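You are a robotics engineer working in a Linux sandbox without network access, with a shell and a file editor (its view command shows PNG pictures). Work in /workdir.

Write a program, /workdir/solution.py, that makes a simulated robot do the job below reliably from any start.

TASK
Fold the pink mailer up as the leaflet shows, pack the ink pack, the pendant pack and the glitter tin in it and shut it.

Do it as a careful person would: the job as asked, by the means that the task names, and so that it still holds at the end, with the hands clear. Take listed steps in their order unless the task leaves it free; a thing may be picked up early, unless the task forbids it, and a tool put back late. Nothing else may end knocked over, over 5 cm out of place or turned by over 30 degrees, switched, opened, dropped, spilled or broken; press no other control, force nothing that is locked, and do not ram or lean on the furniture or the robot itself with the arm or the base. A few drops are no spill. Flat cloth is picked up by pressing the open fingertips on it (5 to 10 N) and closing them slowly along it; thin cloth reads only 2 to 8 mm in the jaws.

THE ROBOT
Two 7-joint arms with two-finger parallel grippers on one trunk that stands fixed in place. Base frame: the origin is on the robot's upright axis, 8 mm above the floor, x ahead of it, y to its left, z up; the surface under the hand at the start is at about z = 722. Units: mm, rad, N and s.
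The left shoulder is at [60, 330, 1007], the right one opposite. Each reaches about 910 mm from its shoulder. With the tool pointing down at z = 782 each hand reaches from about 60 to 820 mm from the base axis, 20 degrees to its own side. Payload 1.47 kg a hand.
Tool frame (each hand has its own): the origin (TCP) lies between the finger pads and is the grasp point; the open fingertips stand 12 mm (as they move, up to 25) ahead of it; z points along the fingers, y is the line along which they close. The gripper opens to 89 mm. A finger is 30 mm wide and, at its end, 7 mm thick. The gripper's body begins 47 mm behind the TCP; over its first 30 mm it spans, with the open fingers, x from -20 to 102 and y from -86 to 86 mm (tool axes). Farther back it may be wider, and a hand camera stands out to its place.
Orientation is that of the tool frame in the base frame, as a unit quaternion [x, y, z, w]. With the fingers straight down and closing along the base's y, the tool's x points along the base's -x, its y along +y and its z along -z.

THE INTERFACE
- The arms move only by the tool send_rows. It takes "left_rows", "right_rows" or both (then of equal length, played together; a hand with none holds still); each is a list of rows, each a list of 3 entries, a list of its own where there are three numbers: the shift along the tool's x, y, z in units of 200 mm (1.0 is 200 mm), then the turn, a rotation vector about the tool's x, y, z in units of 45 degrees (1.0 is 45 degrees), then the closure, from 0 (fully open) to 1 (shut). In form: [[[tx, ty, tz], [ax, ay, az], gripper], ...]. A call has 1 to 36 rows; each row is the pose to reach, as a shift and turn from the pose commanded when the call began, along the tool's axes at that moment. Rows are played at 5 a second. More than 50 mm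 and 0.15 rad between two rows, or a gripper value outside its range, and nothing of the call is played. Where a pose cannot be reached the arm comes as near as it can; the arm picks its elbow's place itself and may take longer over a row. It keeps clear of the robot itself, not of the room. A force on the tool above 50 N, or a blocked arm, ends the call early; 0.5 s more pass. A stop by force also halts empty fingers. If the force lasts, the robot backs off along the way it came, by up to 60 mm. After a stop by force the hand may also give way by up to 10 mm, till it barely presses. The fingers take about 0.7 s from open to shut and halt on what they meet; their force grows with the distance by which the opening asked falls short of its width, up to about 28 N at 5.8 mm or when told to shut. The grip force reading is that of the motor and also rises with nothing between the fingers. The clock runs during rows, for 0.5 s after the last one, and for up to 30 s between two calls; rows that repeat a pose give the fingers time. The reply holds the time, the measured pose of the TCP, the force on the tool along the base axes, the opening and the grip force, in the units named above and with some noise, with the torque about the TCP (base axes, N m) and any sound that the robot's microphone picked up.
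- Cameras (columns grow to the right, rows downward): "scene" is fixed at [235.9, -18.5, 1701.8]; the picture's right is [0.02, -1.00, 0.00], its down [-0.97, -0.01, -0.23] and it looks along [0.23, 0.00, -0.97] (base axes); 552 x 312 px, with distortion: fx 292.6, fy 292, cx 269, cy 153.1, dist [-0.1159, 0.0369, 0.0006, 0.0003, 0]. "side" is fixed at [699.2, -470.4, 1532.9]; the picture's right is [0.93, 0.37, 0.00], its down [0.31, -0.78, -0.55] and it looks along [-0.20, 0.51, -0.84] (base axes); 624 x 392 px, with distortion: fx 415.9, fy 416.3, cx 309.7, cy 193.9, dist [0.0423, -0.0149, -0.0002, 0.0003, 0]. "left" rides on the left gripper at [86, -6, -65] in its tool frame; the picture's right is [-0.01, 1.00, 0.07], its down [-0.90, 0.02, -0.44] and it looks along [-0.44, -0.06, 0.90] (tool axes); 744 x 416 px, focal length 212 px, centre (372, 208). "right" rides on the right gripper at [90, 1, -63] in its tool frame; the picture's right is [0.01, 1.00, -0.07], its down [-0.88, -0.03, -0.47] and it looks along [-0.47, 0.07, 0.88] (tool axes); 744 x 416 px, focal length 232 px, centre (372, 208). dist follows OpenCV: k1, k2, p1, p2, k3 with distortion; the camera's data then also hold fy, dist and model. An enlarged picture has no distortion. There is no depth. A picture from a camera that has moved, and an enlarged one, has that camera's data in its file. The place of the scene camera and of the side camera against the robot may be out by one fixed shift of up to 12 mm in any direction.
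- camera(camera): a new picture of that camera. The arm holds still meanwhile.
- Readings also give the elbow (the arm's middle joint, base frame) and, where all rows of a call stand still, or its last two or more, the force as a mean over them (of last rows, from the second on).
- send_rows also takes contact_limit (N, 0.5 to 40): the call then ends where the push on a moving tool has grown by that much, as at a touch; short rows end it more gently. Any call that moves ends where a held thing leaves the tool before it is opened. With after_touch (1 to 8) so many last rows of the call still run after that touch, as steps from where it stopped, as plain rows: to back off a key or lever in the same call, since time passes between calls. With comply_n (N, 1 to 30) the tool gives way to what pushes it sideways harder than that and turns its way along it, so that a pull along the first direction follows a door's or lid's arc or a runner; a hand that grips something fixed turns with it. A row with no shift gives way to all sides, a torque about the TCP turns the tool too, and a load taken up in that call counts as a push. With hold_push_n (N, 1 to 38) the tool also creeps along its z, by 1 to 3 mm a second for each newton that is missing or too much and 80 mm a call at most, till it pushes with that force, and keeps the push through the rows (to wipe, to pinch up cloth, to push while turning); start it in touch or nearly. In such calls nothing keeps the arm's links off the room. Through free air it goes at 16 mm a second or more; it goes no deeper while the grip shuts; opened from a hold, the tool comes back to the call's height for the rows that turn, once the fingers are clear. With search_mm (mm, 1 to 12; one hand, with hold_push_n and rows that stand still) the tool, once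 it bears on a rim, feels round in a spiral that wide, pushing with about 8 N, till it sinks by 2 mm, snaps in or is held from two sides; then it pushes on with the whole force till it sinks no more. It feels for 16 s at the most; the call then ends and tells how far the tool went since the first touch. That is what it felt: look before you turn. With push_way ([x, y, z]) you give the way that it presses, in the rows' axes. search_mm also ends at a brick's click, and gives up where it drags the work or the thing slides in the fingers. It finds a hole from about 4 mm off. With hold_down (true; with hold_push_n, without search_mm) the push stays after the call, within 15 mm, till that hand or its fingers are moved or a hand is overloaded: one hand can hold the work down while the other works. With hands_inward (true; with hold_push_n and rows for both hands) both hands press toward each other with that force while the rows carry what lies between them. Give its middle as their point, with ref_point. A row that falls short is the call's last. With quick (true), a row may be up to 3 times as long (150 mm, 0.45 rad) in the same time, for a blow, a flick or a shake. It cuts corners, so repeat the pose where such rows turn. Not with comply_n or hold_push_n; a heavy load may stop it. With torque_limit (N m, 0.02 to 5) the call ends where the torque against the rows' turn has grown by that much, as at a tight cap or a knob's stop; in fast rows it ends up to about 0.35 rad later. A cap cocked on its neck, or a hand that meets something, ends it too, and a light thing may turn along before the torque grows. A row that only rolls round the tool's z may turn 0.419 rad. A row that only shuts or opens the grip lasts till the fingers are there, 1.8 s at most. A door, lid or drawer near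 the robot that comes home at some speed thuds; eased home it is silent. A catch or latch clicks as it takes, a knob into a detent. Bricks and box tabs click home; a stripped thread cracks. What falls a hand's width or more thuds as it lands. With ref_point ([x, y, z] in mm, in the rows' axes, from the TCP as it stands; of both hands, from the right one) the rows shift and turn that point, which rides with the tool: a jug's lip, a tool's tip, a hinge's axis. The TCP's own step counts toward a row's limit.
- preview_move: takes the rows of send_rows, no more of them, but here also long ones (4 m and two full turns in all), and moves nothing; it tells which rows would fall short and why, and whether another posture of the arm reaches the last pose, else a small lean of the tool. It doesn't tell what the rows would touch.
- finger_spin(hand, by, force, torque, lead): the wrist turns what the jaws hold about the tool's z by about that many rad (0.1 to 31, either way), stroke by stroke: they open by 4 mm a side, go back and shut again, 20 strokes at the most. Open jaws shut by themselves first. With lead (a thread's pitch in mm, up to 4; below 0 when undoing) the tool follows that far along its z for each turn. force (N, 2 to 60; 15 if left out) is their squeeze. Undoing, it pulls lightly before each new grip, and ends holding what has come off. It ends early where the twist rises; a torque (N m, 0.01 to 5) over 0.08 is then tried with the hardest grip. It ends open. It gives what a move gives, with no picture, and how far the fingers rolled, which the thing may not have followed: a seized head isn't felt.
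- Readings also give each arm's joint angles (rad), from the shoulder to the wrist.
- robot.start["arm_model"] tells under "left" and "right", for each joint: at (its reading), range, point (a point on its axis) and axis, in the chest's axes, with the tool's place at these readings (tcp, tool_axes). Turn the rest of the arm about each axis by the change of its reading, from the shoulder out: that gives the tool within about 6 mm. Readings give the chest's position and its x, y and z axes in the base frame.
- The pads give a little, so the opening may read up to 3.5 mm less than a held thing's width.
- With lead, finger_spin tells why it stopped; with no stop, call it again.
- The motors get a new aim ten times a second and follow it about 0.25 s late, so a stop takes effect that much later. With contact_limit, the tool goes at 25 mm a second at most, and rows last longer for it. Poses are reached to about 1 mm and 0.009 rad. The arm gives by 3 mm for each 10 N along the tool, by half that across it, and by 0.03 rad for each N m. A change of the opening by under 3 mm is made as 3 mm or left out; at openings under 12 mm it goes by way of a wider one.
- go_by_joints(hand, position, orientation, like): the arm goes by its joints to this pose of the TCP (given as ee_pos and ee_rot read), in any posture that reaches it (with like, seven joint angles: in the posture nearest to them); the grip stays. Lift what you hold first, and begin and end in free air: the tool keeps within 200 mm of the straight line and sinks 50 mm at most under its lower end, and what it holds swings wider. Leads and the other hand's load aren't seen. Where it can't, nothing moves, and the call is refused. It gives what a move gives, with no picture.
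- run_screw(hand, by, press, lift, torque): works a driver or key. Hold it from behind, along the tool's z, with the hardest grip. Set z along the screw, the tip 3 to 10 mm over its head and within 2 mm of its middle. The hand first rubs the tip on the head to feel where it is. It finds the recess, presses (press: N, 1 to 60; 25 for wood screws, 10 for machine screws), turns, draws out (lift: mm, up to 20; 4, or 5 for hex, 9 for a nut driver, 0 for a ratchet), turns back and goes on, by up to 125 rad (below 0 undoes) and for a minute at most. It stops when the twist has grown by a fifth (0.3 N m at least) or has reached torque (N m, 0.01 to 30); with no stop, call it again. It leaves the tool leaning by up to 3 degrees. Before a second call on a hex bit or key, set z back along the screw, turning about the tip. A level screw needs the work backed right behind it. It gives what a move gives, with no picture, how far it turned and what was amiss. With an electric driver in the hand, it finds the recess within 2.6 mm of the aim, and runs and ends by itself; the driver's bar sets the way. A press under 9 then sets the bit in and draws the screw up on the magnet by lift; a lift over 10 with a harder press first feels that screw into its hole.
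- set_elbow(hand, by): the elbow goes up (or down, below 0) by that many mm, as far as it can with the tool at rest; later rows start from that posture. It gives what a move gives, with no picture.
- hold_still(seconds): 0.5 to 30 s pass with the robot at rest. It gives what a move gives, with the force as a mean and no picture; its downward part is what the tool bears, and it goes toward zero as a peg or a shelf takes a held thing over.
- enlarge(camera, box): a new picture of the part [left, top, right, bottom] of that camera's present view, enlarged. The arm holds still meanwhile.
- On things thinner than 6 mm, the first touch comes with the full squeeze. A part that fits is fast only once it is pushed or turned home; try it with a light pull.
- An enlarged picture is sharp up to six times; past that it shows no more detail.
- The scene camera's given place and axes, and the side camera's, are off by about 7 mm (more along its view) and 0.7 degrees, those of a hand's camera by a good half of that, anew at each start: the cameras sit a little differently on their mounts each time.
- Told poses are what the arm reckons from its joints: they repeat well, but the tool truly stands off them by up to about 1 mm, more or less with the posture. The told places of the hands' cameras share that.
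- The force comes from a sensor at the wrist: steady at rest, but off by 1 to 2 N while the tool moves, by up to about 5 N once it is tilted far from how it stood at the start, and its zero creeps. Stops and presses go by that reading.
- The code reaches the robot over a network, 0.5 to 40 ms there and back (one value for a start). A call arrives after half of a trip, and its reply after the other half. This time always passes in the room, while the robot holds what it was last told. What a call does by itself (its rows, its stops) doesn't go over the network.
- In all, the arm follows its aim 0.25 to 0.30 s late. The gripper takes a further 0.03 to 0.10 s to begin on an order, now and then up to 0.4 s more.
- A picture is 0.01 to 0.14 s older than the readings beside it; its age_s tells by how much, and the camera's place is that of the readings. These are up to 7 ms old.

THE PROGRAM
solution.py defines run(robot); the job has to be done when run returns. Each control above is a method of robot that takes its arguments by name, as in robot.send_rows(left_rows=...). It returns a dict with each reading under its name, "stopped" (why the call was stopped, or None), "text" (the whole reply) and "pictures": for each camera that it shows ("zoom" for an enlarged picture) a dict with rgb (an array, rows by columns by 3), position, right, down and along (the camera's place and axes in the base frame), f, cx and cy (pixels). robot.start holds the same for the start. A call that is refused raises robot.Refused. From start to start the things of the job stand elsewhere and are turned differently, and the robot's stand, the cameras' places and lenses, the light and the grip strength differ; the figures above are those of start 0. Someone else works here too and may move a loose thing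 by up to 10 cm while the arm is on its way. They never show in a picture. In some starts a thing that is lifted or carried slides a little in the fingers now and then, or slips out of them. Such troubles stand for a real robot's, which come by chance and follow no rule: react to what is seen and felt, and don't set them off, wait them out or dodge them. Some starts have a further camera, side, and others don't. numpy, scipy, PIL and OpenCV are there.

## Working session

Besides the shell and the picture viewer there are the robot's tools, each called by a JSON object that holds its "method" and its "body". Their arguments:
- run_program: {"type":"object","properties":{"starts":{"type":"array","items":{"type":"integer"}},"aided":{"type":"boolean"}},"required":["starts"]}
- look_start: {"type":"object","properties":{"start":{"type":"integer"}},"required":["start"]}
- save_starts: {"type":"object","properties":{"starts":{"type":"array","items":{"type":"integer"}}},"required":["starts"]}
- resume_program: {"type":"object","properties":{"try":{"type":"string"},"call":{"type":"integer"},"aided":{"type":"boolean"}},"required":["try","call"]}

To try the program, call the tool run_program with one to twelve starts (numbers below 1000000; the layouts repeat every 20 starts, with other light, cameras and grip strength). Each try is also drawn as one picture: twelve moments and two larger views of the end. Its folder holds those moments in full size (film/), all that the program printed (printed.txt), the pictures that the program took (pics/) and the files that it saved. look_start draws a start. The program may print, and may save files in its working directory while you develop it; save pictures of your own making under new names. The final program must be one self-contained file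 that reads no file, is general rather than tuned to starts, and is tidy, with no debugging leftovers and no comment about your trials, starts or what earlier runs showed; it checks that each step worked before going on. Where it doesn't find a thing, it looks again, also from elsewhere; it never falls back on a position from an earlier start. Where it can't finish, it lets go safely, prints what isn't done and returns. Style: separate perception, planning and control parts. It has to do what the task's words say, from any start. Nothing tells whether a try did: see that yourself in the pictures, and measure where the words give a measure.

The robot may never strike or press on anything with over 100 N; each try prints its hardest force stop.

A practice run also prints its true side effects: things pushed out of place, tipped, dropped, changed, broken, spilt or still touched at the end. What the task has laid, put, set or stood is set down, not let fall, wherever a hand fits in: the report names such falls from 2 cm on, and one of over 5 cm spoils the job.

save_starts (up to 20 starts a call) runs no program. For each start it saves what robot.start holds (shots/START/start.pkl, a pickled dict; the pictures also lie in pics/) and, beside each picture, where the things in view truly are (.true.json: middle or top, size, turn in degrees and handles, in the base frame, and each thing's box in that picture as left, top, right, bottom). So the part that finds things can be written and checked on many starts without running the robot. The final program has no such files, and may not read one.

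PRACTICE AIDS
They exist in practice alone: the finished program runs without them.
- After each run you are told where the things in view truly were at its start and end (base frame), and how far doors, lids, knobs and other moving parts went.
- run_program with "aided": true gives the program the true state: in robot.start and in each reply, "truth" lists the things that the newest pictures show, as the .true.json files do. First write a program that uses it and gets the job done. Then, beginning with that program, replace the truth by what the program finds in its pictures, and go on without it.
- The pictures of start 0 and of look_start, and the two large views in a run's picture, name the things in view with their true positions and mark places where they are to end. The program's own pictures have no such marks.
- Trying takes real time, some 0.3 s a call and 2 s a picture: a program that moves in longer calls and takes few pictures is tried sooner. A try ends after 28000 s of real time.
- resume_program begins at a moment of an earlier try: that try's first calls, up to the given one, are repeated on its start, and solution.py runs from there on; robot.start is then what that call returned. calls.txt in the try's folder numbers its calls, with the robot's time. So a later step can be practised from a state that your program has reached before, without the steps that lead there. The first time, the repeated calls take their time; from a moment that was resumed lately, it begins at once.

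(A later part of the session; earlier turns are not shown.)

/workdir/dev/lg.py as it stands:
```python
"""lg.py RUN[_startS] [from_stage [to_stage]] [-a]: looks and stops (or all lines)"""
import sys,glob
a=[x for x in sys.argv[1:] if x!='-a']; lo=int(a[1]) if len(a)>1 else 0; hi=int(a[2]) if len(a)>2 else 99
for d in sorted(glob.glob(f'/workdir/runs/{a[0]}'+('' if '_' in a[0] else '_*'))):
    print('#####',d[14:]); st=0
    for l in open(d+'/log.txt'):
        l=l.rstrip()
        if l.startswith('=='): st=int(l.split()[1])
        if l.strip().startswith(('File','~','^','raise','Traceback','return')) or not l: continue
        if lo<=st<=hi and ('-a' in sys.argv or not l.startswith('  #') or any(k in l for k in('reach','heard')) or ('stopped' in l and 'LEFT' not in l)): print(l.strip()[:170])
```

```bash
cd /workdir && cat src/20_perception.py
```

```text
# ======================================================================== perception

class Camera:
    """What has been learnt about one camera: the error of its told place, and its colours."""

    def __init__(self, name):
        self.name = name
        self.error = np.zeros(6)
        self.spread = vec(4, 4, 10, 0.5, 0.5, 0.5) * (1 if name in HANDS else 2.5)
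        self.grey = self.unmix = None


def chroma(rgb):
    """Red and blue against green, whatever the brightness."""
    level = np.log(rgb + 8)
    return level[..., ::2] - level[..., 1:2]


class View:
    """One undistorted picture."""

    def __init__(self, camera, picture, robot_parts=()):
        self.camera = camera
        self.rgb = np.asarray(picture["rgb"], np.float32)
        self.position = vec(*picture["position"])
        self.axes = np.c_[picture["right"], picture["down"], picture["along"]]
        self.f, self.centre = picture["f"], vec(picture["cx"], picture["cy"]) - 0.5
        self.robot_parts, self.clear = robot_parts, None
        self.blot_out_robot()

    def place(self, error=None):
        error = self.camera.error if error is None else error
        return (self.position + self.axes @ error[:3],
                self.axes @ Rotation.from_rotvec(error[3:], degrees=True).as_matrix())

    def project(self, points, error=None):
        """The points' pixels and depths."""
        eye, axes = self.place(error)
        seen = (points - eye) @ axes
        return self.centre + self.f * seen[..., :2] / np.maximum(seen[..., 2:], 5), seen[..., 2]

    def rays(self, pixels):
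        return raised((pixels - self.centre) / self.f, 1) @ self.place()[1].T

    def blot_out_robot(self):
        self.clear = self.rgb.copy()
        for part in self.robot_parts:
            pixels, depth = self.project(part)
            if depth.max() > 25:
                cv2.fillConvexPoly(self.clear, cv2.convexHull(np.int32(np.round(pixels.clip(-9000, 9000)))), (np.nan,) * 3)

    def colours(self, pixels):
        """The colours at these pixels; not a number off the picture and on the robot."""
        return cv2.remap(self.clear, np.float32(pixels), None, cv2.INTER_LINEAR, borderValue=(np.nan,) * 3)

    def shares(self, rgb):
        """How much of the card's colour and of the table's there is in each colour."""
        shares = (chroma(rgb) - self.camera.grey) @ self.camera.unmix
        return shares[..., 0], shares[..., 1]


class Plan:
    """A grid on a level plane, to look at pictures from straight above."""

    def __init__(self, middle, reach, cell):
        self.cell, self.corner = cell, middle - vec(reach, reach, 0)
        count = int(2 * reach / cell) + 1
        columns, rows = np.meshgrid(np.arange(count), np.arange(count))
        self.points = self.corner + cell * np.dstack([columns, rows, 0 * rows])

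    def colours(self, view):
        return view.colours(view.project(self.points)[0])

    def shadow(self, view, outlines):
        """A mask of the cells that these outlines hide from the view's camera."""
        eye, mask = view.place()[0], np.zeros(self.points.shape[:2], np.uint8)
        for outline in outlines:
            drop = np.maximum(eye[2] - outline[:, 2:], 10)
            cells = (eye + (outline - eye) * (eye[2] - self.corner[2]) / drop - self.corner)[:, :2] / self.cell
            cv2.fillConvexPoly(mask, np.int32(np.round(cells * 8)), 1, shift=3)
        return mask


def grown(mask, cells):
    return cv2.dilate(np.uint8(mask), cv2.getStructuringElement(cv2.MORPH_ELLIPSE, (2 * cells + 1,) * 2)) > 0


def sweep_for_mailer(view, mailer, reach, yaws):
    """The place within reach at which the mailer's outline best matches what is pink in the view."""
    cell, half = 5, 400
    plan = Plan(mailer.origin, reach + half, cell)
    pink = chroma(plan.colours(view)).sum(-1)
    pink = np.float32(np.nan_to_num(pink - np.nanmedian(pink)).clip(-0.3, 0.5))
    stencil, found = Plan(mailer.origin, half, cell), []
    for yaw in yaws:
        inside = stencil.shadow(view, Mailer(mailer.origin, yaw, mailer.bends).outlines()) > 0
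        around = grown(inside, 4) & ~inside
        match = cv2.matchTemplate(pink, np.float32(inside / inside.sum() - around / around.sum()), cv2.TM_CCORR)
        _, score, _, best = cv2.minMaxLoc(match)
        found.append((score, Mailer(mailer.origin + vec(*best, 0) * cell - vec(reach, reach, 0), yaw, mailer.bends)))
    return max(found, key=lambda entry: entry[0])


def learn_colours(views, mailer):
    """Takes the colours of card and table from views of the blank. Each camera has its own cast."""
    plan = Plan(mailer.world((100, 0, 0)), 330, 4)
    by_lid, table = mailer.local(plan.points)[..., 0] > FLOOR_U, []
    for view in views:
        tints, inside = chroma(plan.colours(view)), plan.shadow(view, mailer.outlines()) > 0
        shown = ~np.isnan(tints[..., 0])
        card = tints[shown & ~grown(~inside, 4)]
        if len(card) < 100:
            raise Trouble(f"the {view.camera.name} camera doesn't show the blank")
        view.camera.grey = np.median(card, axis=0) - PINK
        table.append(tints[shown & by_lid & grown(inside, 12) & ~grown(inside, 4)] - view.camera.grey)
    for view in views:
        view.camera.unmix = np.linalg.pinv([PINK, np.median(np.vstack(table), axis=0)], 0.08)


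Borders = namedtuple("Borders", "panel point pixel normal scale faint")


def borders(view, mailer, names=PANELS):
    """The points at which the view should show a panel end; before more card such a border is faint."""
    frames, order = mailer.frames(), list(PANELS)
    panel = np.concatenate([np.full(len(PANELS[name].marks), order.index(name)) for name in names])
    point = np.vstack([PANELS[name].marks[:, 0] for name in names])
    marks = np.vstack([PANELS[name].marks @ frames[name][0].T + np.outer(U, frames[name][1]) for name in names])
    pixel, depth = view.project(marks[:, 0])
    along = view.project(marks[:, 0] + marks[:, 1])[0] - pixel
    outward = view.project(marks[:, 0] + marks[:, 2])[0] - pixel
    normal = along[:, ::-1] * (1, -1) / (np.linalg.norm(along, axis=1)[:, None] + 1e-9)
    normal *= np.sign((normal * outward).sum(1))[:, None]
    keep = np.flatnonzero((depth > 30) & (pixel > 2).all(1) & (pixel < vec(*view.rgb.shape[1::-1]) - 3).all(1))
    offsets = (-2.5, -0.05, 0.5, 2, 1 + 4 * view.f / depth[keep, None])
    aside = np.vstack([pixel[keep] + normal[keep] * offset for offset in offsets])
    kind, reach = (np.reshape(values, (5, -1)) for values in mailer.cast(view.place()[0], view.rays(aside)))
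    plain = (kind[2:4] == CUT).all(0) | (kind[2:] != FACE).all(0)
    shown = (kind[:2] == FACE).all(0) & (abs(reach[1] - depth[keep]) < 2.5) & (plain | (reach[3] > depth[keep] + 12))
    keep = keep[shown]
    return Borders(panel[keep], point[keep], pixel[keep], normal[keep], view.f / depth[keep], ~plain[shown])


def falls(rows):
    """How much each row falls at each place: over a wide span, and with the stress on a narrow one."""
    wide = (rows[:, :-4] + rows[:, 1:-3] - rows[:, 3:-1] - rows[:, 4:]) / 2
    return np.array([wide, rows[:, 1:-3] - rows[:, 3:-1] + wide / 2])


def border_misses(view, expected, reach):
    """How many pixels out from each expected border the panel does end.

    It is infinite where no end lies within reach (mm), and not a number where the view is blocked.
    """
    if not len(expected.pixel):
        return np.zeros(0)
    limit = np.clip(reach * expected.scale, 2.5, 40)
    offsets = np.arange(-int(limit.max()) - 4, int(limit.max()) + 5)
    lines = expected.pixel[:, None] + offsets[:, None] * expected.normal[:, None]
    along = (expected.normal[:, ::-1] * (1, -1) * np.clip(expected.scale, 0.6, 3)[:, None])[:, None]
    strips = view.colours(np.hstack([lines + along * shift for shift in (-3, -1.5, 0, 1.5, 3)]))
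    strips = strips.reshape(len(lines), 5, -1, 3).mean(1)
    card, table = view.shares(strips)
    middle = len(offsets) // 2
    in_view = (card + table)[:, middle - 4:middle + 5].max(1) > 0.45
    fall, sharp = falls(card.clip(0, 1.3)) + abs(falls(3 * np.log(strips.mean(-1) + 8))) * expected.faint[:, None]
    before, here, after = sharp[:, :-2], sharp[:, 1:-1], sharp[:, 2:]
    places = offsets[3:-3] + (after - before) / (2 * np.maximum(2 * here - before - after, 1e-6))
    peaks = (here >= before) & (here > after) & (fall[:, 1:-1] > 0.4) & (abs(places) < limit[:, None])
    places = np.where(peaks, places, np.inf)
    misses = places[np.arange(len(places)), abs(places).argmin(1)]
    return np.where(in_view, misses, np.nan)


def agreement(views, mailer, names=PANELS, slack=2.0):
    """How many of the expected borders the views bear out, and how many they don't."""
    found = missing = 0.0
    for view in views:
        expected = borders(view, mailer, names)
        misses = border_misses(view, expected, 2 * slack) / np.maximum(slack * expected.scale, 1.2)
        fits = np.exp(-misses[~np.isnan(misses)] ** 2 / 2)
        found, missing = found + fits.sum(), missing + (1 - fits).sum()
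    return found, missing


def carried_by(crease):
    """The panels that a crease moves."""
    names = [crease]
    for name, panel in PANELS.items():
        if panel.parent in names:
            names.append(name)
    return names


def scan_crease(views, mailer, crease, angles):
    """The mailer with that crease at the angle which the views bear out best."""
    def merit(angle):
        found, missing = agreement(views, mailer.bent({crease: angle}), carried_by(crease), 3.0)
        return found - 0.4 * missing - 0.02 * abs(angle - mailer.bends[crease])
    return mailer.bent({crease: max(angles, key=merit)})


def fit_mailer(views, prior, reaches, names=PANELS, creases=(), cameras=(), height_spread=0.05):
    """Adjusts the mailer's place, these creases and these cameras' errors to the named panels' borders."""
    spread = np.concatenate([(15, 15, height_spread, 5), np.full(len(creases), 3.0)]
                            + [camera.spread for camera in cameras])
    values = np.concatenate([np.zeros(4 + len(creases))] + [camera.error for camera in cameras])

    def unpack(values):
        bends = {name: prior.bends[name] + change for name, change in zip(creases, values[4:])}
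        return (Mailer(prior.origin + values[:3], prior.yaw + values[3], prior.bends | bends),
                dict(zip(cameras, values[4 + len(creases):].reshape(-1, 6))))

    def residuals(values):
        mailer, errors = unpack(values)
        axes, shifts = map(np.array, zip(*mailer.frames().values()))
        parts = []
        for view, seen in matches:
            points = np.einsum("nij,nj->ni", axes[seen.panel], seen.point) + shifts[seen.panel]
            miss = ((view.project(points, errors.get(view.camera))[0] - seen.pixel) * seen.normal).sum(1)
            parts.append(miss / np.hypot(0.5, 0.6 * seen.scale))
        return np.concatenate(parts)

    for reach in reaches:
        matches = []
        for view in views:
            expected = borders(view, unpack(values)[0], names)
            misses = border_misses(view, expected, reach)
            seen = Borders(*(field[np.isfinite(misses)] for field in expected))
            matches.append((view, seen._replace(pixel=seen.pixel + seen.normal * misses[np.isfinite(misses), None])))
        start, nudges = residuals(values), 0.01 * np.eye(len(values))
        slopes = np.array([residuals(values + nudge) - start for nudge in nudges]).T / 0.01
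        change = np.zeros(len(values))
        for width in (reach / 2, reach / 3, reach / 4, reach / 4, reach / 4):
            weighted = slopes.T * 0.25 / (1 + ((start + slopes @ change) / max(width, 1)) ** 2)
            change = np.linalg.solve(weighted @ slopes + np.diag(spread ** -2.0), -weighted @ start - values / spread ** 2)
        values = values + change
        for camera, error in unpack(values)[1].items():
            camera.error = error
    return unpack(values)[0]


def calibrate(views, mailer, height_spread):
    """Finds the flat blank and, with it as their target, the errors of the cameras."""
    cameras = list(dict.fromkeys(view.camera for view in views))
    for reaches in ((30, 20, 12, 7), (4, 2.5, 2.5)):
        mailer = fit_mailer(views, mailer, reaches, cameras=cameras, height_spread=height_spread)
        for view in views:
            view.blot_out_robot()
    return mailer


def track(views, before, expected):
    """Follows the mailer through a step that should have left some creases at the expected angles."""
    changed = {name for crease in expected for name in carried_by(crease)}
    mailer = fit_mailer(views, before.bent(expected), (18, 10, 5), [name for name in PANELS if name not in changed])
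    for crease in (name for name in PANELS if name in expected):
        low, high = sorted((before.bends[crease], expected[crease]))
        mailer = scan_crease(views, mailer, crease, steps(max(low - 15, min(low, 0)), high + 20, 3))
    loose = {name for crease in PANELS if mailer.bends[crease] > 8 for name in carried_by(crease)}
    return fit_mailer(views, mailer, (8, 5, 3, 2.5), creases=[name for name in PANELS if name in loose])


def confidence(views, mailer):
    found, missing = agreement(views, mailer)
    return found / (found + missing + 10)


Sighting = namedtuple("Sighting", "score foot yaw")
SURE = 0.45                  # the least score of a sighting that is believed


def spot_thing(view, thing, middle, reach, cell):
    """The best match for a thing that lies within reach of middle, on that level."""
    length, width, corner, depth = thing.face
    top, bottom = (Plan(middle + W * height, reach + 60, cell) for height in (THING_HEIGHT, THING_HEIGHT - depth))
    card, table = view.shares(np.array([top.colours(view), bottom.colours(view)]))
    ground = np.minimum(card + table, 2 + 2.5 * table).max(0)
    solid = np.float32(np.nan_to_num((0.8 - ground) / 0.5, nan=0.5).clip(0, 1))
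    tint = np.nan_to_num(chroma(top.colours(view)) - view.camera.grey)
    strength = tint @ thing.tint / np.dot(thing.tint, thing.tint)
    tinted = np.float32((strength > 0.4) & (tint @ thing.tint > 0.85 * np.linalg.norm(tint, axis=-1) * np.hypot(*thing.tint)))
    grid, blur, found = Plan(np.zeros(3), 60, cell).points, 1.5 + cell, []
    for yaw in np.arange(0, thing.period if corner < 10 else 1, 3 * cell):
        beyond = abs(grid @ turn(W, yaw))[..., :2] - (length / 2 - corner, width / 2 - corner)
        outside = np.linalg.norm(beyond.clip(0), axis=-1) + beyond.max(-1).clip(None, 0) - corner
        band = abs(outside) * np.exp(-(outside / blur) ** 2 / 2)
        parts = (band * (outside < 0), band * (outside > 0), outside < 5)
        within, around, printed = (cv2.matchTemplate(image, np.float32(part / part.sum()), cv2.TM_CCORR)
                                   for image, part in zip((solid, solid, tinted), parts))
        _, score, _, best = cv2.minMaxLoc((within - around) * (printed / 0.12).clip(0, 1))
        found.append(Sighting(score, middle + vec(*best, 0) * cell - vec(reach, reach, 0), yaw))
    return max(found, key=lambda sighting: sighting.score)
```

```bash
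cd /workdir && python3 dev/lg.py 040 && head -c 900 shots/12/pics/*scene*.true.json; python3 dev/lg.py 039_start12 0 0
```

```text
##### 040_start12
== 0 finding the blank call 0 t=0.0 first=left
#15 LOOK survey 488,41,735 1.7 err -0.5,0.7 -0.3
[735.0, 738.0] 2.9,1.1,19.7,0.2,0.0,0.1 0.1,-1.3,-0.0,-0.0,0.3,-0.0 0.8,-0.9,-2.6,0.1,-0.0,-0.3
== 1 raising the front wall call 15 t=22.2 first=right
#21 LOOK pin c0.83 489,40,735 1.7 err -0.4,0.0 -0.3
#25 LOOK raise_front_wall c0.77 488,41,735 1.8 err -0.7,0.6 -0.2
#41 LOOK lift_front_edge c0.79 494,41,735 2.3 err 0.3,0.9 0.3 FW=24/25
#51 LOOK pin c0.80 491,41,735 2.2 err 0.2,0.1 0.2
#57 LOOK push_front_wall c0.84 491,42,735 2.2 err 0.0,0.8 0.2 FW=71/71 LFE=-1/-1 RFE=-1/-1
== 2 creasing the back wall call 61 t=80.4 first=right
#67 LOOK pin c0.89 489,44,735 2.5 err 0.0,0.1 0.5
#72 LOOK grip_front_wall c0.84 489,45,735 2.4 err 0.2,0.8 0.4 FW=90/90
#80 LOOK crease_back_wall c0.84 490,45,735 2.5 err 0.4,0.3 -0.5 BW=26/26
#85 LOOK leave_front_wall c0.85 491,45,735 2.4 err 0.2,0.3 0.4 FW=70/70
== 3 raising the back wall call 85 t=105.4 first=right
#92 LOOK pin c0.78 491,45,735 2.4 err 0.3,0.3 0.4
#94 raise_back_wall r 271,219,134 e -8.8,112.3,77.7 F 1,-1,-1 oF -1,0,19  right hand out of reach, approached as far as the arm can: row 8 (row 8: the arm is stretched; s
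#96 raise_back_wall r 272,219,134 e -8.7,112.0,77.2 F 1,-0,-1 oF -2,0,21  right hand out of reach, approached as far as the arm can: row 1 (row 1: the arm is stretched; s
#98 raise_back_wall r 272,219,134 e -8.5,111.6,77.4 F 1,-1,-1 oF -2,0,21  right hand out of reach, approached as far as the arm can: row 1 (row 1: the arm is stretched; s
#99 raise_back_wall r 271,220,132 e -8.8,112.7,75.5 F 1,-0,-1 oF -2,0,21  right hand out of reach, approached as far as the arm can: row 1 (row 1: the arm is stretched; s
played = self.play(hands, rows[:self.ROWS], options, elbow_shifts)
try: return _f(self,hands,rows,options,es)
<run_path>.Trouble: right hand out of reach, approached as far as the arm can: row 1 (row 1: the arm is stretched; short by 20.0 mm and 0.017 rad)
#104  r 271,227,143 e -0.6,-53.7,-79.8 F 1,-1,-1 gap 12.1  right hand out of reach, approached as far as the arm can: row 2 (row 2: the arm is stretched; short by 14.0 mm
#106  r 270,231,149 e -1.6,-50.1,-74.5 F 1,-0,-1 gap 12.1  right hand out of reach, approached as far as the arm can: row 1 (row 1: the arm is stretched; short by 7.0 mm 
#108  r 270,233,151 e -2.0,-47.6,-71.7 F 1,-0,-1 gap 12.1  right hand out of reach, approached as far as the arm can: row 1 (row 1: the arm is stretched; short by 5.0 mm 
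#109  r 269,234,152 e -2.6,-46.9,-71.0 F 1,-1,-1 gap 12.1  right hand out of reach, approached as far as the arm can: row 1 (row 1: the arm is stretched; short by 4.0 mm 
##### 040_start15
== 0 finding the blank call 0 t=0.0 first=left
#15 LOOK survey 459,-85,723 21.4 err -0.2,-0.9 0.4
[723.0, 726.0] 3.9,6.7,21.9,-0.3,0.3,0.3 0.9,1.4,7.1,-0.1,0.1,-0.3 -0.2,5.9,14.2,0.4,0.1,-0.3
== 1 raising the front wall call 15 t=21.7 first=left
#21 LOOK pin c0.84 459,-84,723 21.3 err -0.2,-0.0 0.3
#25 LOOK raise_front_wall c0.78 458,-84,723 21.1 err -1.0,-0.0 0.1
#43 LOOK lift_front_edge c0.80 462,-84,723 20.7 err -0.4,-0.8 -0.3 FW=21/21
#45 raise_front_wall l -170,20,79 e -160.5,-220.4,-110.6 F 0,-0,0 oF -2,-1,32  left hand out of reach, approached as far as the arm can: row 2 (row 2: the arm would meet 
#47 raise_front_wall l -170,19,81 e -160.4,-221.0,-109.4 F -0,-0,-1 oF -1,-1,31  left hand out of reach, approached as far as the arm can: row 1 (row 1: the arm would mee
#49 raise_front_wall l -170,20,80 e -160.3,-220.5,-110.0 F -0,-0,-0 oF -1,-1,31  left hand out of reach, approached as far as the arm can: row 1 (row 1: the arm would mee
#50 raise_front_wall l -171,20,81 e -160.8,-220.0,-109.2 F 0,-0,-0 oF -2,-1,31  left hand out of reach, approached as far as the arm can: row 1 (row 1: the arm would meet
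ution.py", line 828, in go
played = self.play(hands, rows[:self.ROWS], options, elbow_shifts)
try: return _f(self,hands,rows,options,es)
<run_path>.Trouble: left hand out of reach, approached as far as the arm can: row 1 (row 1: the arm would meet the other arm; short by 15.0 mm and 0.0 rad)
#53  l -171,19,81 e 0.7,-0.4,-109.8 F -0,-0,-0 oF -2,-1,31  left hand out of reach, approached as far as the arm can: row 1 (row 1: the arm would meet the other arm; shor
#55  l -170,19,81 e 0.8,-0.4,-109.6 F -0,-0,-0 oF -2,-1,32  left hand out of reach, approached as far as the arm can: row 1 (row 1: the arm would meet the other arm; shor
#57  l -170,20,81 e 0.8,-0.3,-109.7 F 0,0,-0 oF -2,-1,32  left hand out of reach, approached as far as the arm can: row 1 (row 1: the arm would meet the other arm; short 
#58  l -170,19,82 e 1.0,-0.5,-109.2 F -0,0,-0 oF -2,-1,32  left hand out of reach, approached as far as the arm can: row 1 (row 1: the arm would meet the other arm; short
##### 040_start16
== 0 finding the blank call 0 t=0.0 first=left
#15 LOOK survey 356,-7,723 -1.2 err -0.2,-0.4 -0.2
[723.0, 726.0] 4.1,3.8,8.7,1.2,-0.3,-0.7 0.9,2.3,-6.5,0.1,-0.5,0.2 -0.7,5.2,-0.4,0.4,0.2,0.1
== 1 raising the front wall call 15 t=21.9 first=right
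#21 LOOK pin c0.81 356,-8,723 -1.2 err -0.0,-1.4 -0.2
#25 LOOK raise_front_wall c0.72 356,-8,723 -1.2 err -0.0,-0.5 -0.2
#39 LOOK lift_front_edge c0.79 358,-8,723 -0.7 err 0.0,-0.8 0.3 FW=26/27
#48 LOOK pin c0.80 355,-6,723 -0.9 err 0.5,-0.8 0.1
#54 LOOK push_front_wall c0.80 356,-5,723 -0.9 err 0.6,-0.2 0.1 FW=71/71 LFE=-3/-2 RFE=-2/-2
== 2 creasing the back wall call 58 t=78.2 first=right
#64 LOOK pin c0.83 352,-3,723 -0.7 err 0.3,-0.1 0.3
#69 LOOK grip_front_wall c0.80 353,-3,723 -0.7 err 0.5,-0.4 0.3 FW=91/90
#77 LOOK crease_back_wall c0.82 352,-4,723 -1.1 err -0.6,-0.4 -0.1 BW=26/26
#82 LOOK leave_front_wall c0.84 353,-4,723 -1.3 err 0.0,-0.1 -0.3 FW=71/70
== 3 raising the back wall call 82 t=102.6 first=right
#89 LOOK pin c0.73 353,-4,723 -1.3 err 0.3,-0.1 -0.3
#97 LOOK raise_back_wall c0.76 352,-4,723 -1.7 err 0.2,-0.1 0.3 BW=70/70 L=1
== 4 folding the ears in call 99 t=131.1 first=right
#104 LOOK grip_front_wall c0.86 353,-4,723 -2.0 err 1.0,-0.4 -0.0 FW=91/90 BW=66/66
#110 LOOK fold_back_ear c0.88 354,-4,723 -1.9 err 0.7,0.2 0.1 BW=61/60 RBE=82/80
#116 LOOK fold_front_ear c0.88 353,-3,723 -1.8 err 0.5,-0.1 0.2 BW=61/60 RFE=85/84
#121 LOOK leave_front_wall c0.88 354,-3,723 -1.9 err 0.7,0.0 0.1 FW=71/70 BW=61
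#127 LOOK grip_front_wall c0.81 355,-4,723 -1.9 err 0.9,0.1 0.1 FW=90/90 BW=59/59
#133 LOOK fold_back_ear c0.85 355,-4,723 -1.9 err 0.3,-0.2 0.1 BW=58 LBE=83/82
#139 LOOK fold_front_ear c0.85 354,-5,723 -1.9 err 0.4,-1.1 0.1 BW=58/57 LFE=84/83
== 5 raising the side walls call 139 t=186.4 first=right
#148 LOOK crease_side c0.83 355,-6,723 -1.6 err 0.6,-0.2 0.4 BW=59/58 LOW=44/40
#154 LOOK leave_front_wall c0.84 355,-8,723 -1.4 err 0.2,-0.7 -0.4 FW=71/71 BW=59
#160 LOOK grip_front_wall c0.84 355,-7,723 -1.5 err 0.5,-0.7 -0.5 FW=91/90 BW=59/58 LOW=44/38
#169 LOOK crease_side c0.85 357,-5,723 -1.4 err 0.3,-0.6 -0.4 BW=60/58 LOW=45/38 ROW=43/37
== 6 locking the first side wall call 169 t=234.3 first=right
#174 LOOK leave_front_wall c0.85 357,-5,723 -1.4 err 0.4,-0.5 -0.4 FW=71/71 BW=59/58 LOW=43/38
#180 LOOK lock_first_side c0.84 358,-5,723 -1.5 err 0.7,-0.7 -0.5 FW=86/85 BW=81/79
#187 finish_roll r -22,113,20 e 0.2,2.7,-4.7 F 0,-3,2 gap 13.5 oF -0,-0,5  heard: click, click
#195 LOOK finish_roll c0.72 365,-6,723 0.6 err 0.9,-1.2 -0.4
== 7 locking the second side wall call 199 t=296.5 first=right
#202 LOOK lock_second_side c0.75 364,-6,723 0.5 err -0.4,-0.6 -0.5 FW=89/88 BW=91/88
#209 finish_roll l -3,111,26 F -0,0,0 gap 13.2  heard: click, click
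#215 LOOK finish_roll c0.78 365,-6,723 0.6 err 0.6,0.1 -0.4
#220 LOOK lock_second_side c0.76 364,-6,723 0.6 err -0.0,-0.1 -0.4 LOW=90/90 ROW=91/90
== 8 packing the things call 220 t=328.9 first=right
#223 LOOK pack_things c0.77 364,-6,722 0.6 err 0.2,0.0 -0.4
SPOT 224 scene ink pack 0.70 err 1.2,-0.3 -2
SPOT 224 scene pendant pack 0.95 err -0.8,-0.3 -3
SPOT 224 scene glitter tin 0.95 err -2.8,-1.3 -5
SPOT 226 right ink pack 0.82 err -0.8,-0.3 1
SPOT 228 right ink pack 0.81 err -0.8,-0.3 -2
#236 LOOK bring_alongside c0.76 364,-6,722 0.6 err 0.0,-0.2 -0.4
SPOT 237 right ink pack 0.60 err 0.9,0.7 -1
#249 LOOK pack_things c0.77 364,-7,722 0.8 err -0.0,-0.4 -0.2
SPOT 250 scene ink pack 0.89 err -0.1,-0.3 0
SPOT 250 scene pendant pack 0.94 err -1.1,-1.3 -3
SPOT 250 scene glitter tin 0.92 err -3.1,-2.3 -5
#253 LOOK pack_things c0.77 364,-7,722 0.8 err 0.1,-0.4 -0.2
SPOT 254 scene ink pack 0.86 err 0.1,-0.4 0
SPOT 254 scene pendant pack 0.94 err -0.9,-1.4 -3
SPOT 254 scene glitter tin 0.93 err -2.9,0.6 -5
SPOT 256 left pendant pack 0.89 err -0.9,1.6 0
SPOT 258 left pendant pack 0.83 err -0.9,0.6 0
#266 LOOK bring_alongside c0.79 364,-7,722 0.8 err -0.4,-0.1 -0.2
SPOT 267 left pendant pack 0.53 err -1.4,-4.4 -1
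#279 LOOK pack_things c0.78 364,-8,722 0.8 err 0.2,-0.6 -0.2
SPOT 280 scene ink pack 0.89 err 0.2,-0.6 0
SPOT 280 scene pendant pack 0.94 err 0.2,1.4 1
SPOT 280 scene glitter tin 0.93 err -2.8,0.4 -5
#283 LOOK pack_things c0.78 364,-7,722 0.8 err 0.2,-0.4 -0.2
SPOT 284 scene ink pack 0.87 err 0.2,-0.4 0
SPOT 284 scene pendant pack 0.92 err 0.2,1.6 1
SPOT 284 scene glitter tin 0.93 err -2.8,-2.4 -5
SPOT 286 left glitter tin 0.98 err -0.8,0.6 -5
SPOT 288 left glitter tin 0.98 err -0.8,0.6 -5
#296 LOOK bring_alongside c0.79 364,-7,722 0.8 err -0.2,-0.3 -0.2
SPOT 297 left glitter tin 0.85 err -0.4,-0.7 -6
#306 LOOK pack_things c0.78 364,-8,722 0.8 err -0.8,-0.7 -0.2
SPOT 307 scene ink pack 0.87 err 0.2,-1.6 -1
SPOT 307 scene pendant pack 0.92 err 0.2,1.4 1
SPOT 307 scene glitter tin 0.94 err -0.8,-0.6 -7
== 9 bending the flap and the wings call 307 t=446.0 first=right
#310 LOOK bend_lid_flaps c0.77 364,-8,722 0.9 err -0.7,-0.7 -0.1
#317 LOOK bend_flap c0.69 393,-8,722 0.4 err -0.2,-0.5 0.4
#325 LOOK bend_flap c0.77 394,-10,722 0.5 err 1.3,-3.0 0.5 TF=61
#331 LOOK sweep_wing c0.89 394,-11,722 0.3 err 0.9,-3.6 0.3 LLW=58/60
#340 LOOK square_wing c0.87 393,-9,722 0.4 err 0.1,-1.7 0.4 LLW=89/99
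#347 LOOK grip_front_wall c0.81 393,-8,722 0.2 err 0.4,-1.3 0.2 FW=91/90 LLW=90/99
#353 LOOK sweep_wing c0.81 394,-8,722 0.7 err 0.4,-3.0 -0.3 LLW=90/99 RLW=57/57
== 10 shutting the lid call 353 t=513.4 first=right
#361 LOOK leave_front_wall c0.80 396,-7,723 0.8 err 0.6,-2.2 -0.2 FW=91/90 LLW=90/99
#366 LOOK shut_lid c0.81 390,-4,723 -1.3 err 0.3,-2.0 -0.3 L=45/45 LLW=92/99
#380 LOOK shut_lid c0.91 381,-7,723 -1.1 err 0.9,-0.5 -0.1 L=84 LLW=92/99
try: fn()
<run_path>.Trouble: the lid does not stay shut
##### 040_start18
== 0 finding the blank call 0 t=0.0 first=left
#15 LOOK survey 420,79,727 -34.4 err 0.4,-0.3 -0.4
[727.0, 730.0] 2.3,3.3,8.7,-0.1,0.3,0.6 0.2,2.8,0.9,0.1,0.1,-0.5 -4.1,-0.1,5.7,0.5,-0.0,-0.1
== 1 raising the front wall call 15 t=23.4 first=right
#21 LOOK pin c0.78 421,79,727 -34.4 err 0.6,0.6 0.6
#25 LOOK raise_front_wall c0.78 421,79,727 -34.5 err -0.3,-0.4 0.5
#42 LOOK lift_front_edge c0.80 423,77,727 -34.8 err 0.2,-0.3 0.2 FW=26/27
#52 LOOK pin c0.87 418,75,727 -34.4 err -0.4,-0.6 0.6
#58 LOOK push_front_wall c0.87 418,75,727 -34.4 err -0.4,-0.4 0.6 FW=70/70 LFE=-1/-1 RFE=-1/-1
#60 raise_front_wall r -135,25,123 e 4.3,-0.1,-26.3 F -0,0,-0 oF 1,-2,31  right hand out of reach, approached as far as the arm can: row 3 (row 3: the arm would meet the 
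#62 raise_front_wall r -135,25,123 e 4.2,0.0,-26.3 F -0,1,-0 oF 1,-2,31  right hand out of reach, approached as far as the arm can: row 1 (row 1: the arm would meet the o
#64 raise_front_wall r -135,25,123 e 4.1,0.1,-26.5 F -1,0,-0 oF 1,-2,31  right hand out of reach, approached as far as the arm can: row 1 (row 1: the arm would meet the o
#65 raise_front_wall r -135,25,123 e 4.2,0.0,-26.5 F -1,0,0 oF 1,-2,31  right hand out of reach, approached as far as the arm can: row 1 (row 1: the arm would meet the ot
tion.py", line 828, in go
played = self.play(hands, rows[:self.ROWS], options, elbow_shifts)
try: return _f(self,hands,rows,options,es)
<run_path>.Trouble: right hand out of reach, approached as far as the arm can: row 1 (row 1: the arm would meet the other arm; short by 27.0 mm and 0.0 rad)
#71  r -146,33,165 e 16.9,-11.4,-62.8 F -0,0,-0 gap 12.0  right hand out of reach, approached as far as the arm can: row 4 (row 4: the arm would meet the other arm; short
#73  r -146,32,165 e 16.7,-11.7,-62.9 F -1,1,-1 gap 12.0  right hand out of reach, approached as far as the arm can: row 1 (row 1: the arm would meet the other arm; short
#75  r -145,32,165 e 17.1,-11.6,-63.0 F -0,0,-0 gap 12.0  right hand out of reach, approached as far as the arm can: row 1 (row 1: the arm would meet the other arm; short
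#76  r -145,32,165 e 17.1,-11.6,-63.0 F -1,0,-0 gap 12.0  right hand out of reach, approached as far as the arm can: row 1 (row 1: the arm would meet the other arm; short
{"time_s": 0.0, "things": [{"name": "pink mailer", "centre": [407.0, 116.0, 737.0], "size": [226.0, 143.0, 3.0], "yaw": -109.0, "tilt": 0, "foot_top_z": [735.0, 738.0], "box": [191, 169, 260, 245]}, {"name": "ink pack", "centre": [611.0, -226.0, 744.0], "size": [77.0, 46.0, 17.0], "yaw": 167.0, "tilt": 0, "foot_top_z": [735.0, 752.0], "box": [333, 212, 356, 238]}, {"name": "pink mailer inside", "top": [411.0, 114.0, 738.0], "size": [182.0, 116.0], "yaw": -109.0}, {"name": "pendant pack", "centre": [766.0, 129.0, 744.0], "size": [50.0, 50.0, 17.0], "yaw": -89.0, "tilt": 0, "foot_top_z": [735.0, 752.0], "box": [280, 123, 298, 142]}, {"name": "glitter tin", "centre": [607.0, 272.0, 743.0], "size": [47.0, 47.0, 16.0], "yaw": -94.0, "tilt": 0, "foot_top_z": [735.0, 751.0], "box": [224, 132, 237, 145]}, {"name": "pink mailer right back ear", "centre": [458.0, -53.0, 737.0], "handles": [[446.0,##### 039_start12
== 0 finding the blank call 0 t=0.0 first=left
#15 LOOK survey 407,116,734 -19.3 err 0.2,-0.0 -0.3
[735.0, 738.0] 4.2,-0.7,21.2,0.2,-0.0,0.2 -0.0,-1.6,0.8,-0.1,0.3,-0.0 1.2,-0.7,-2.8,0.2,-0.1,-0.4
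```

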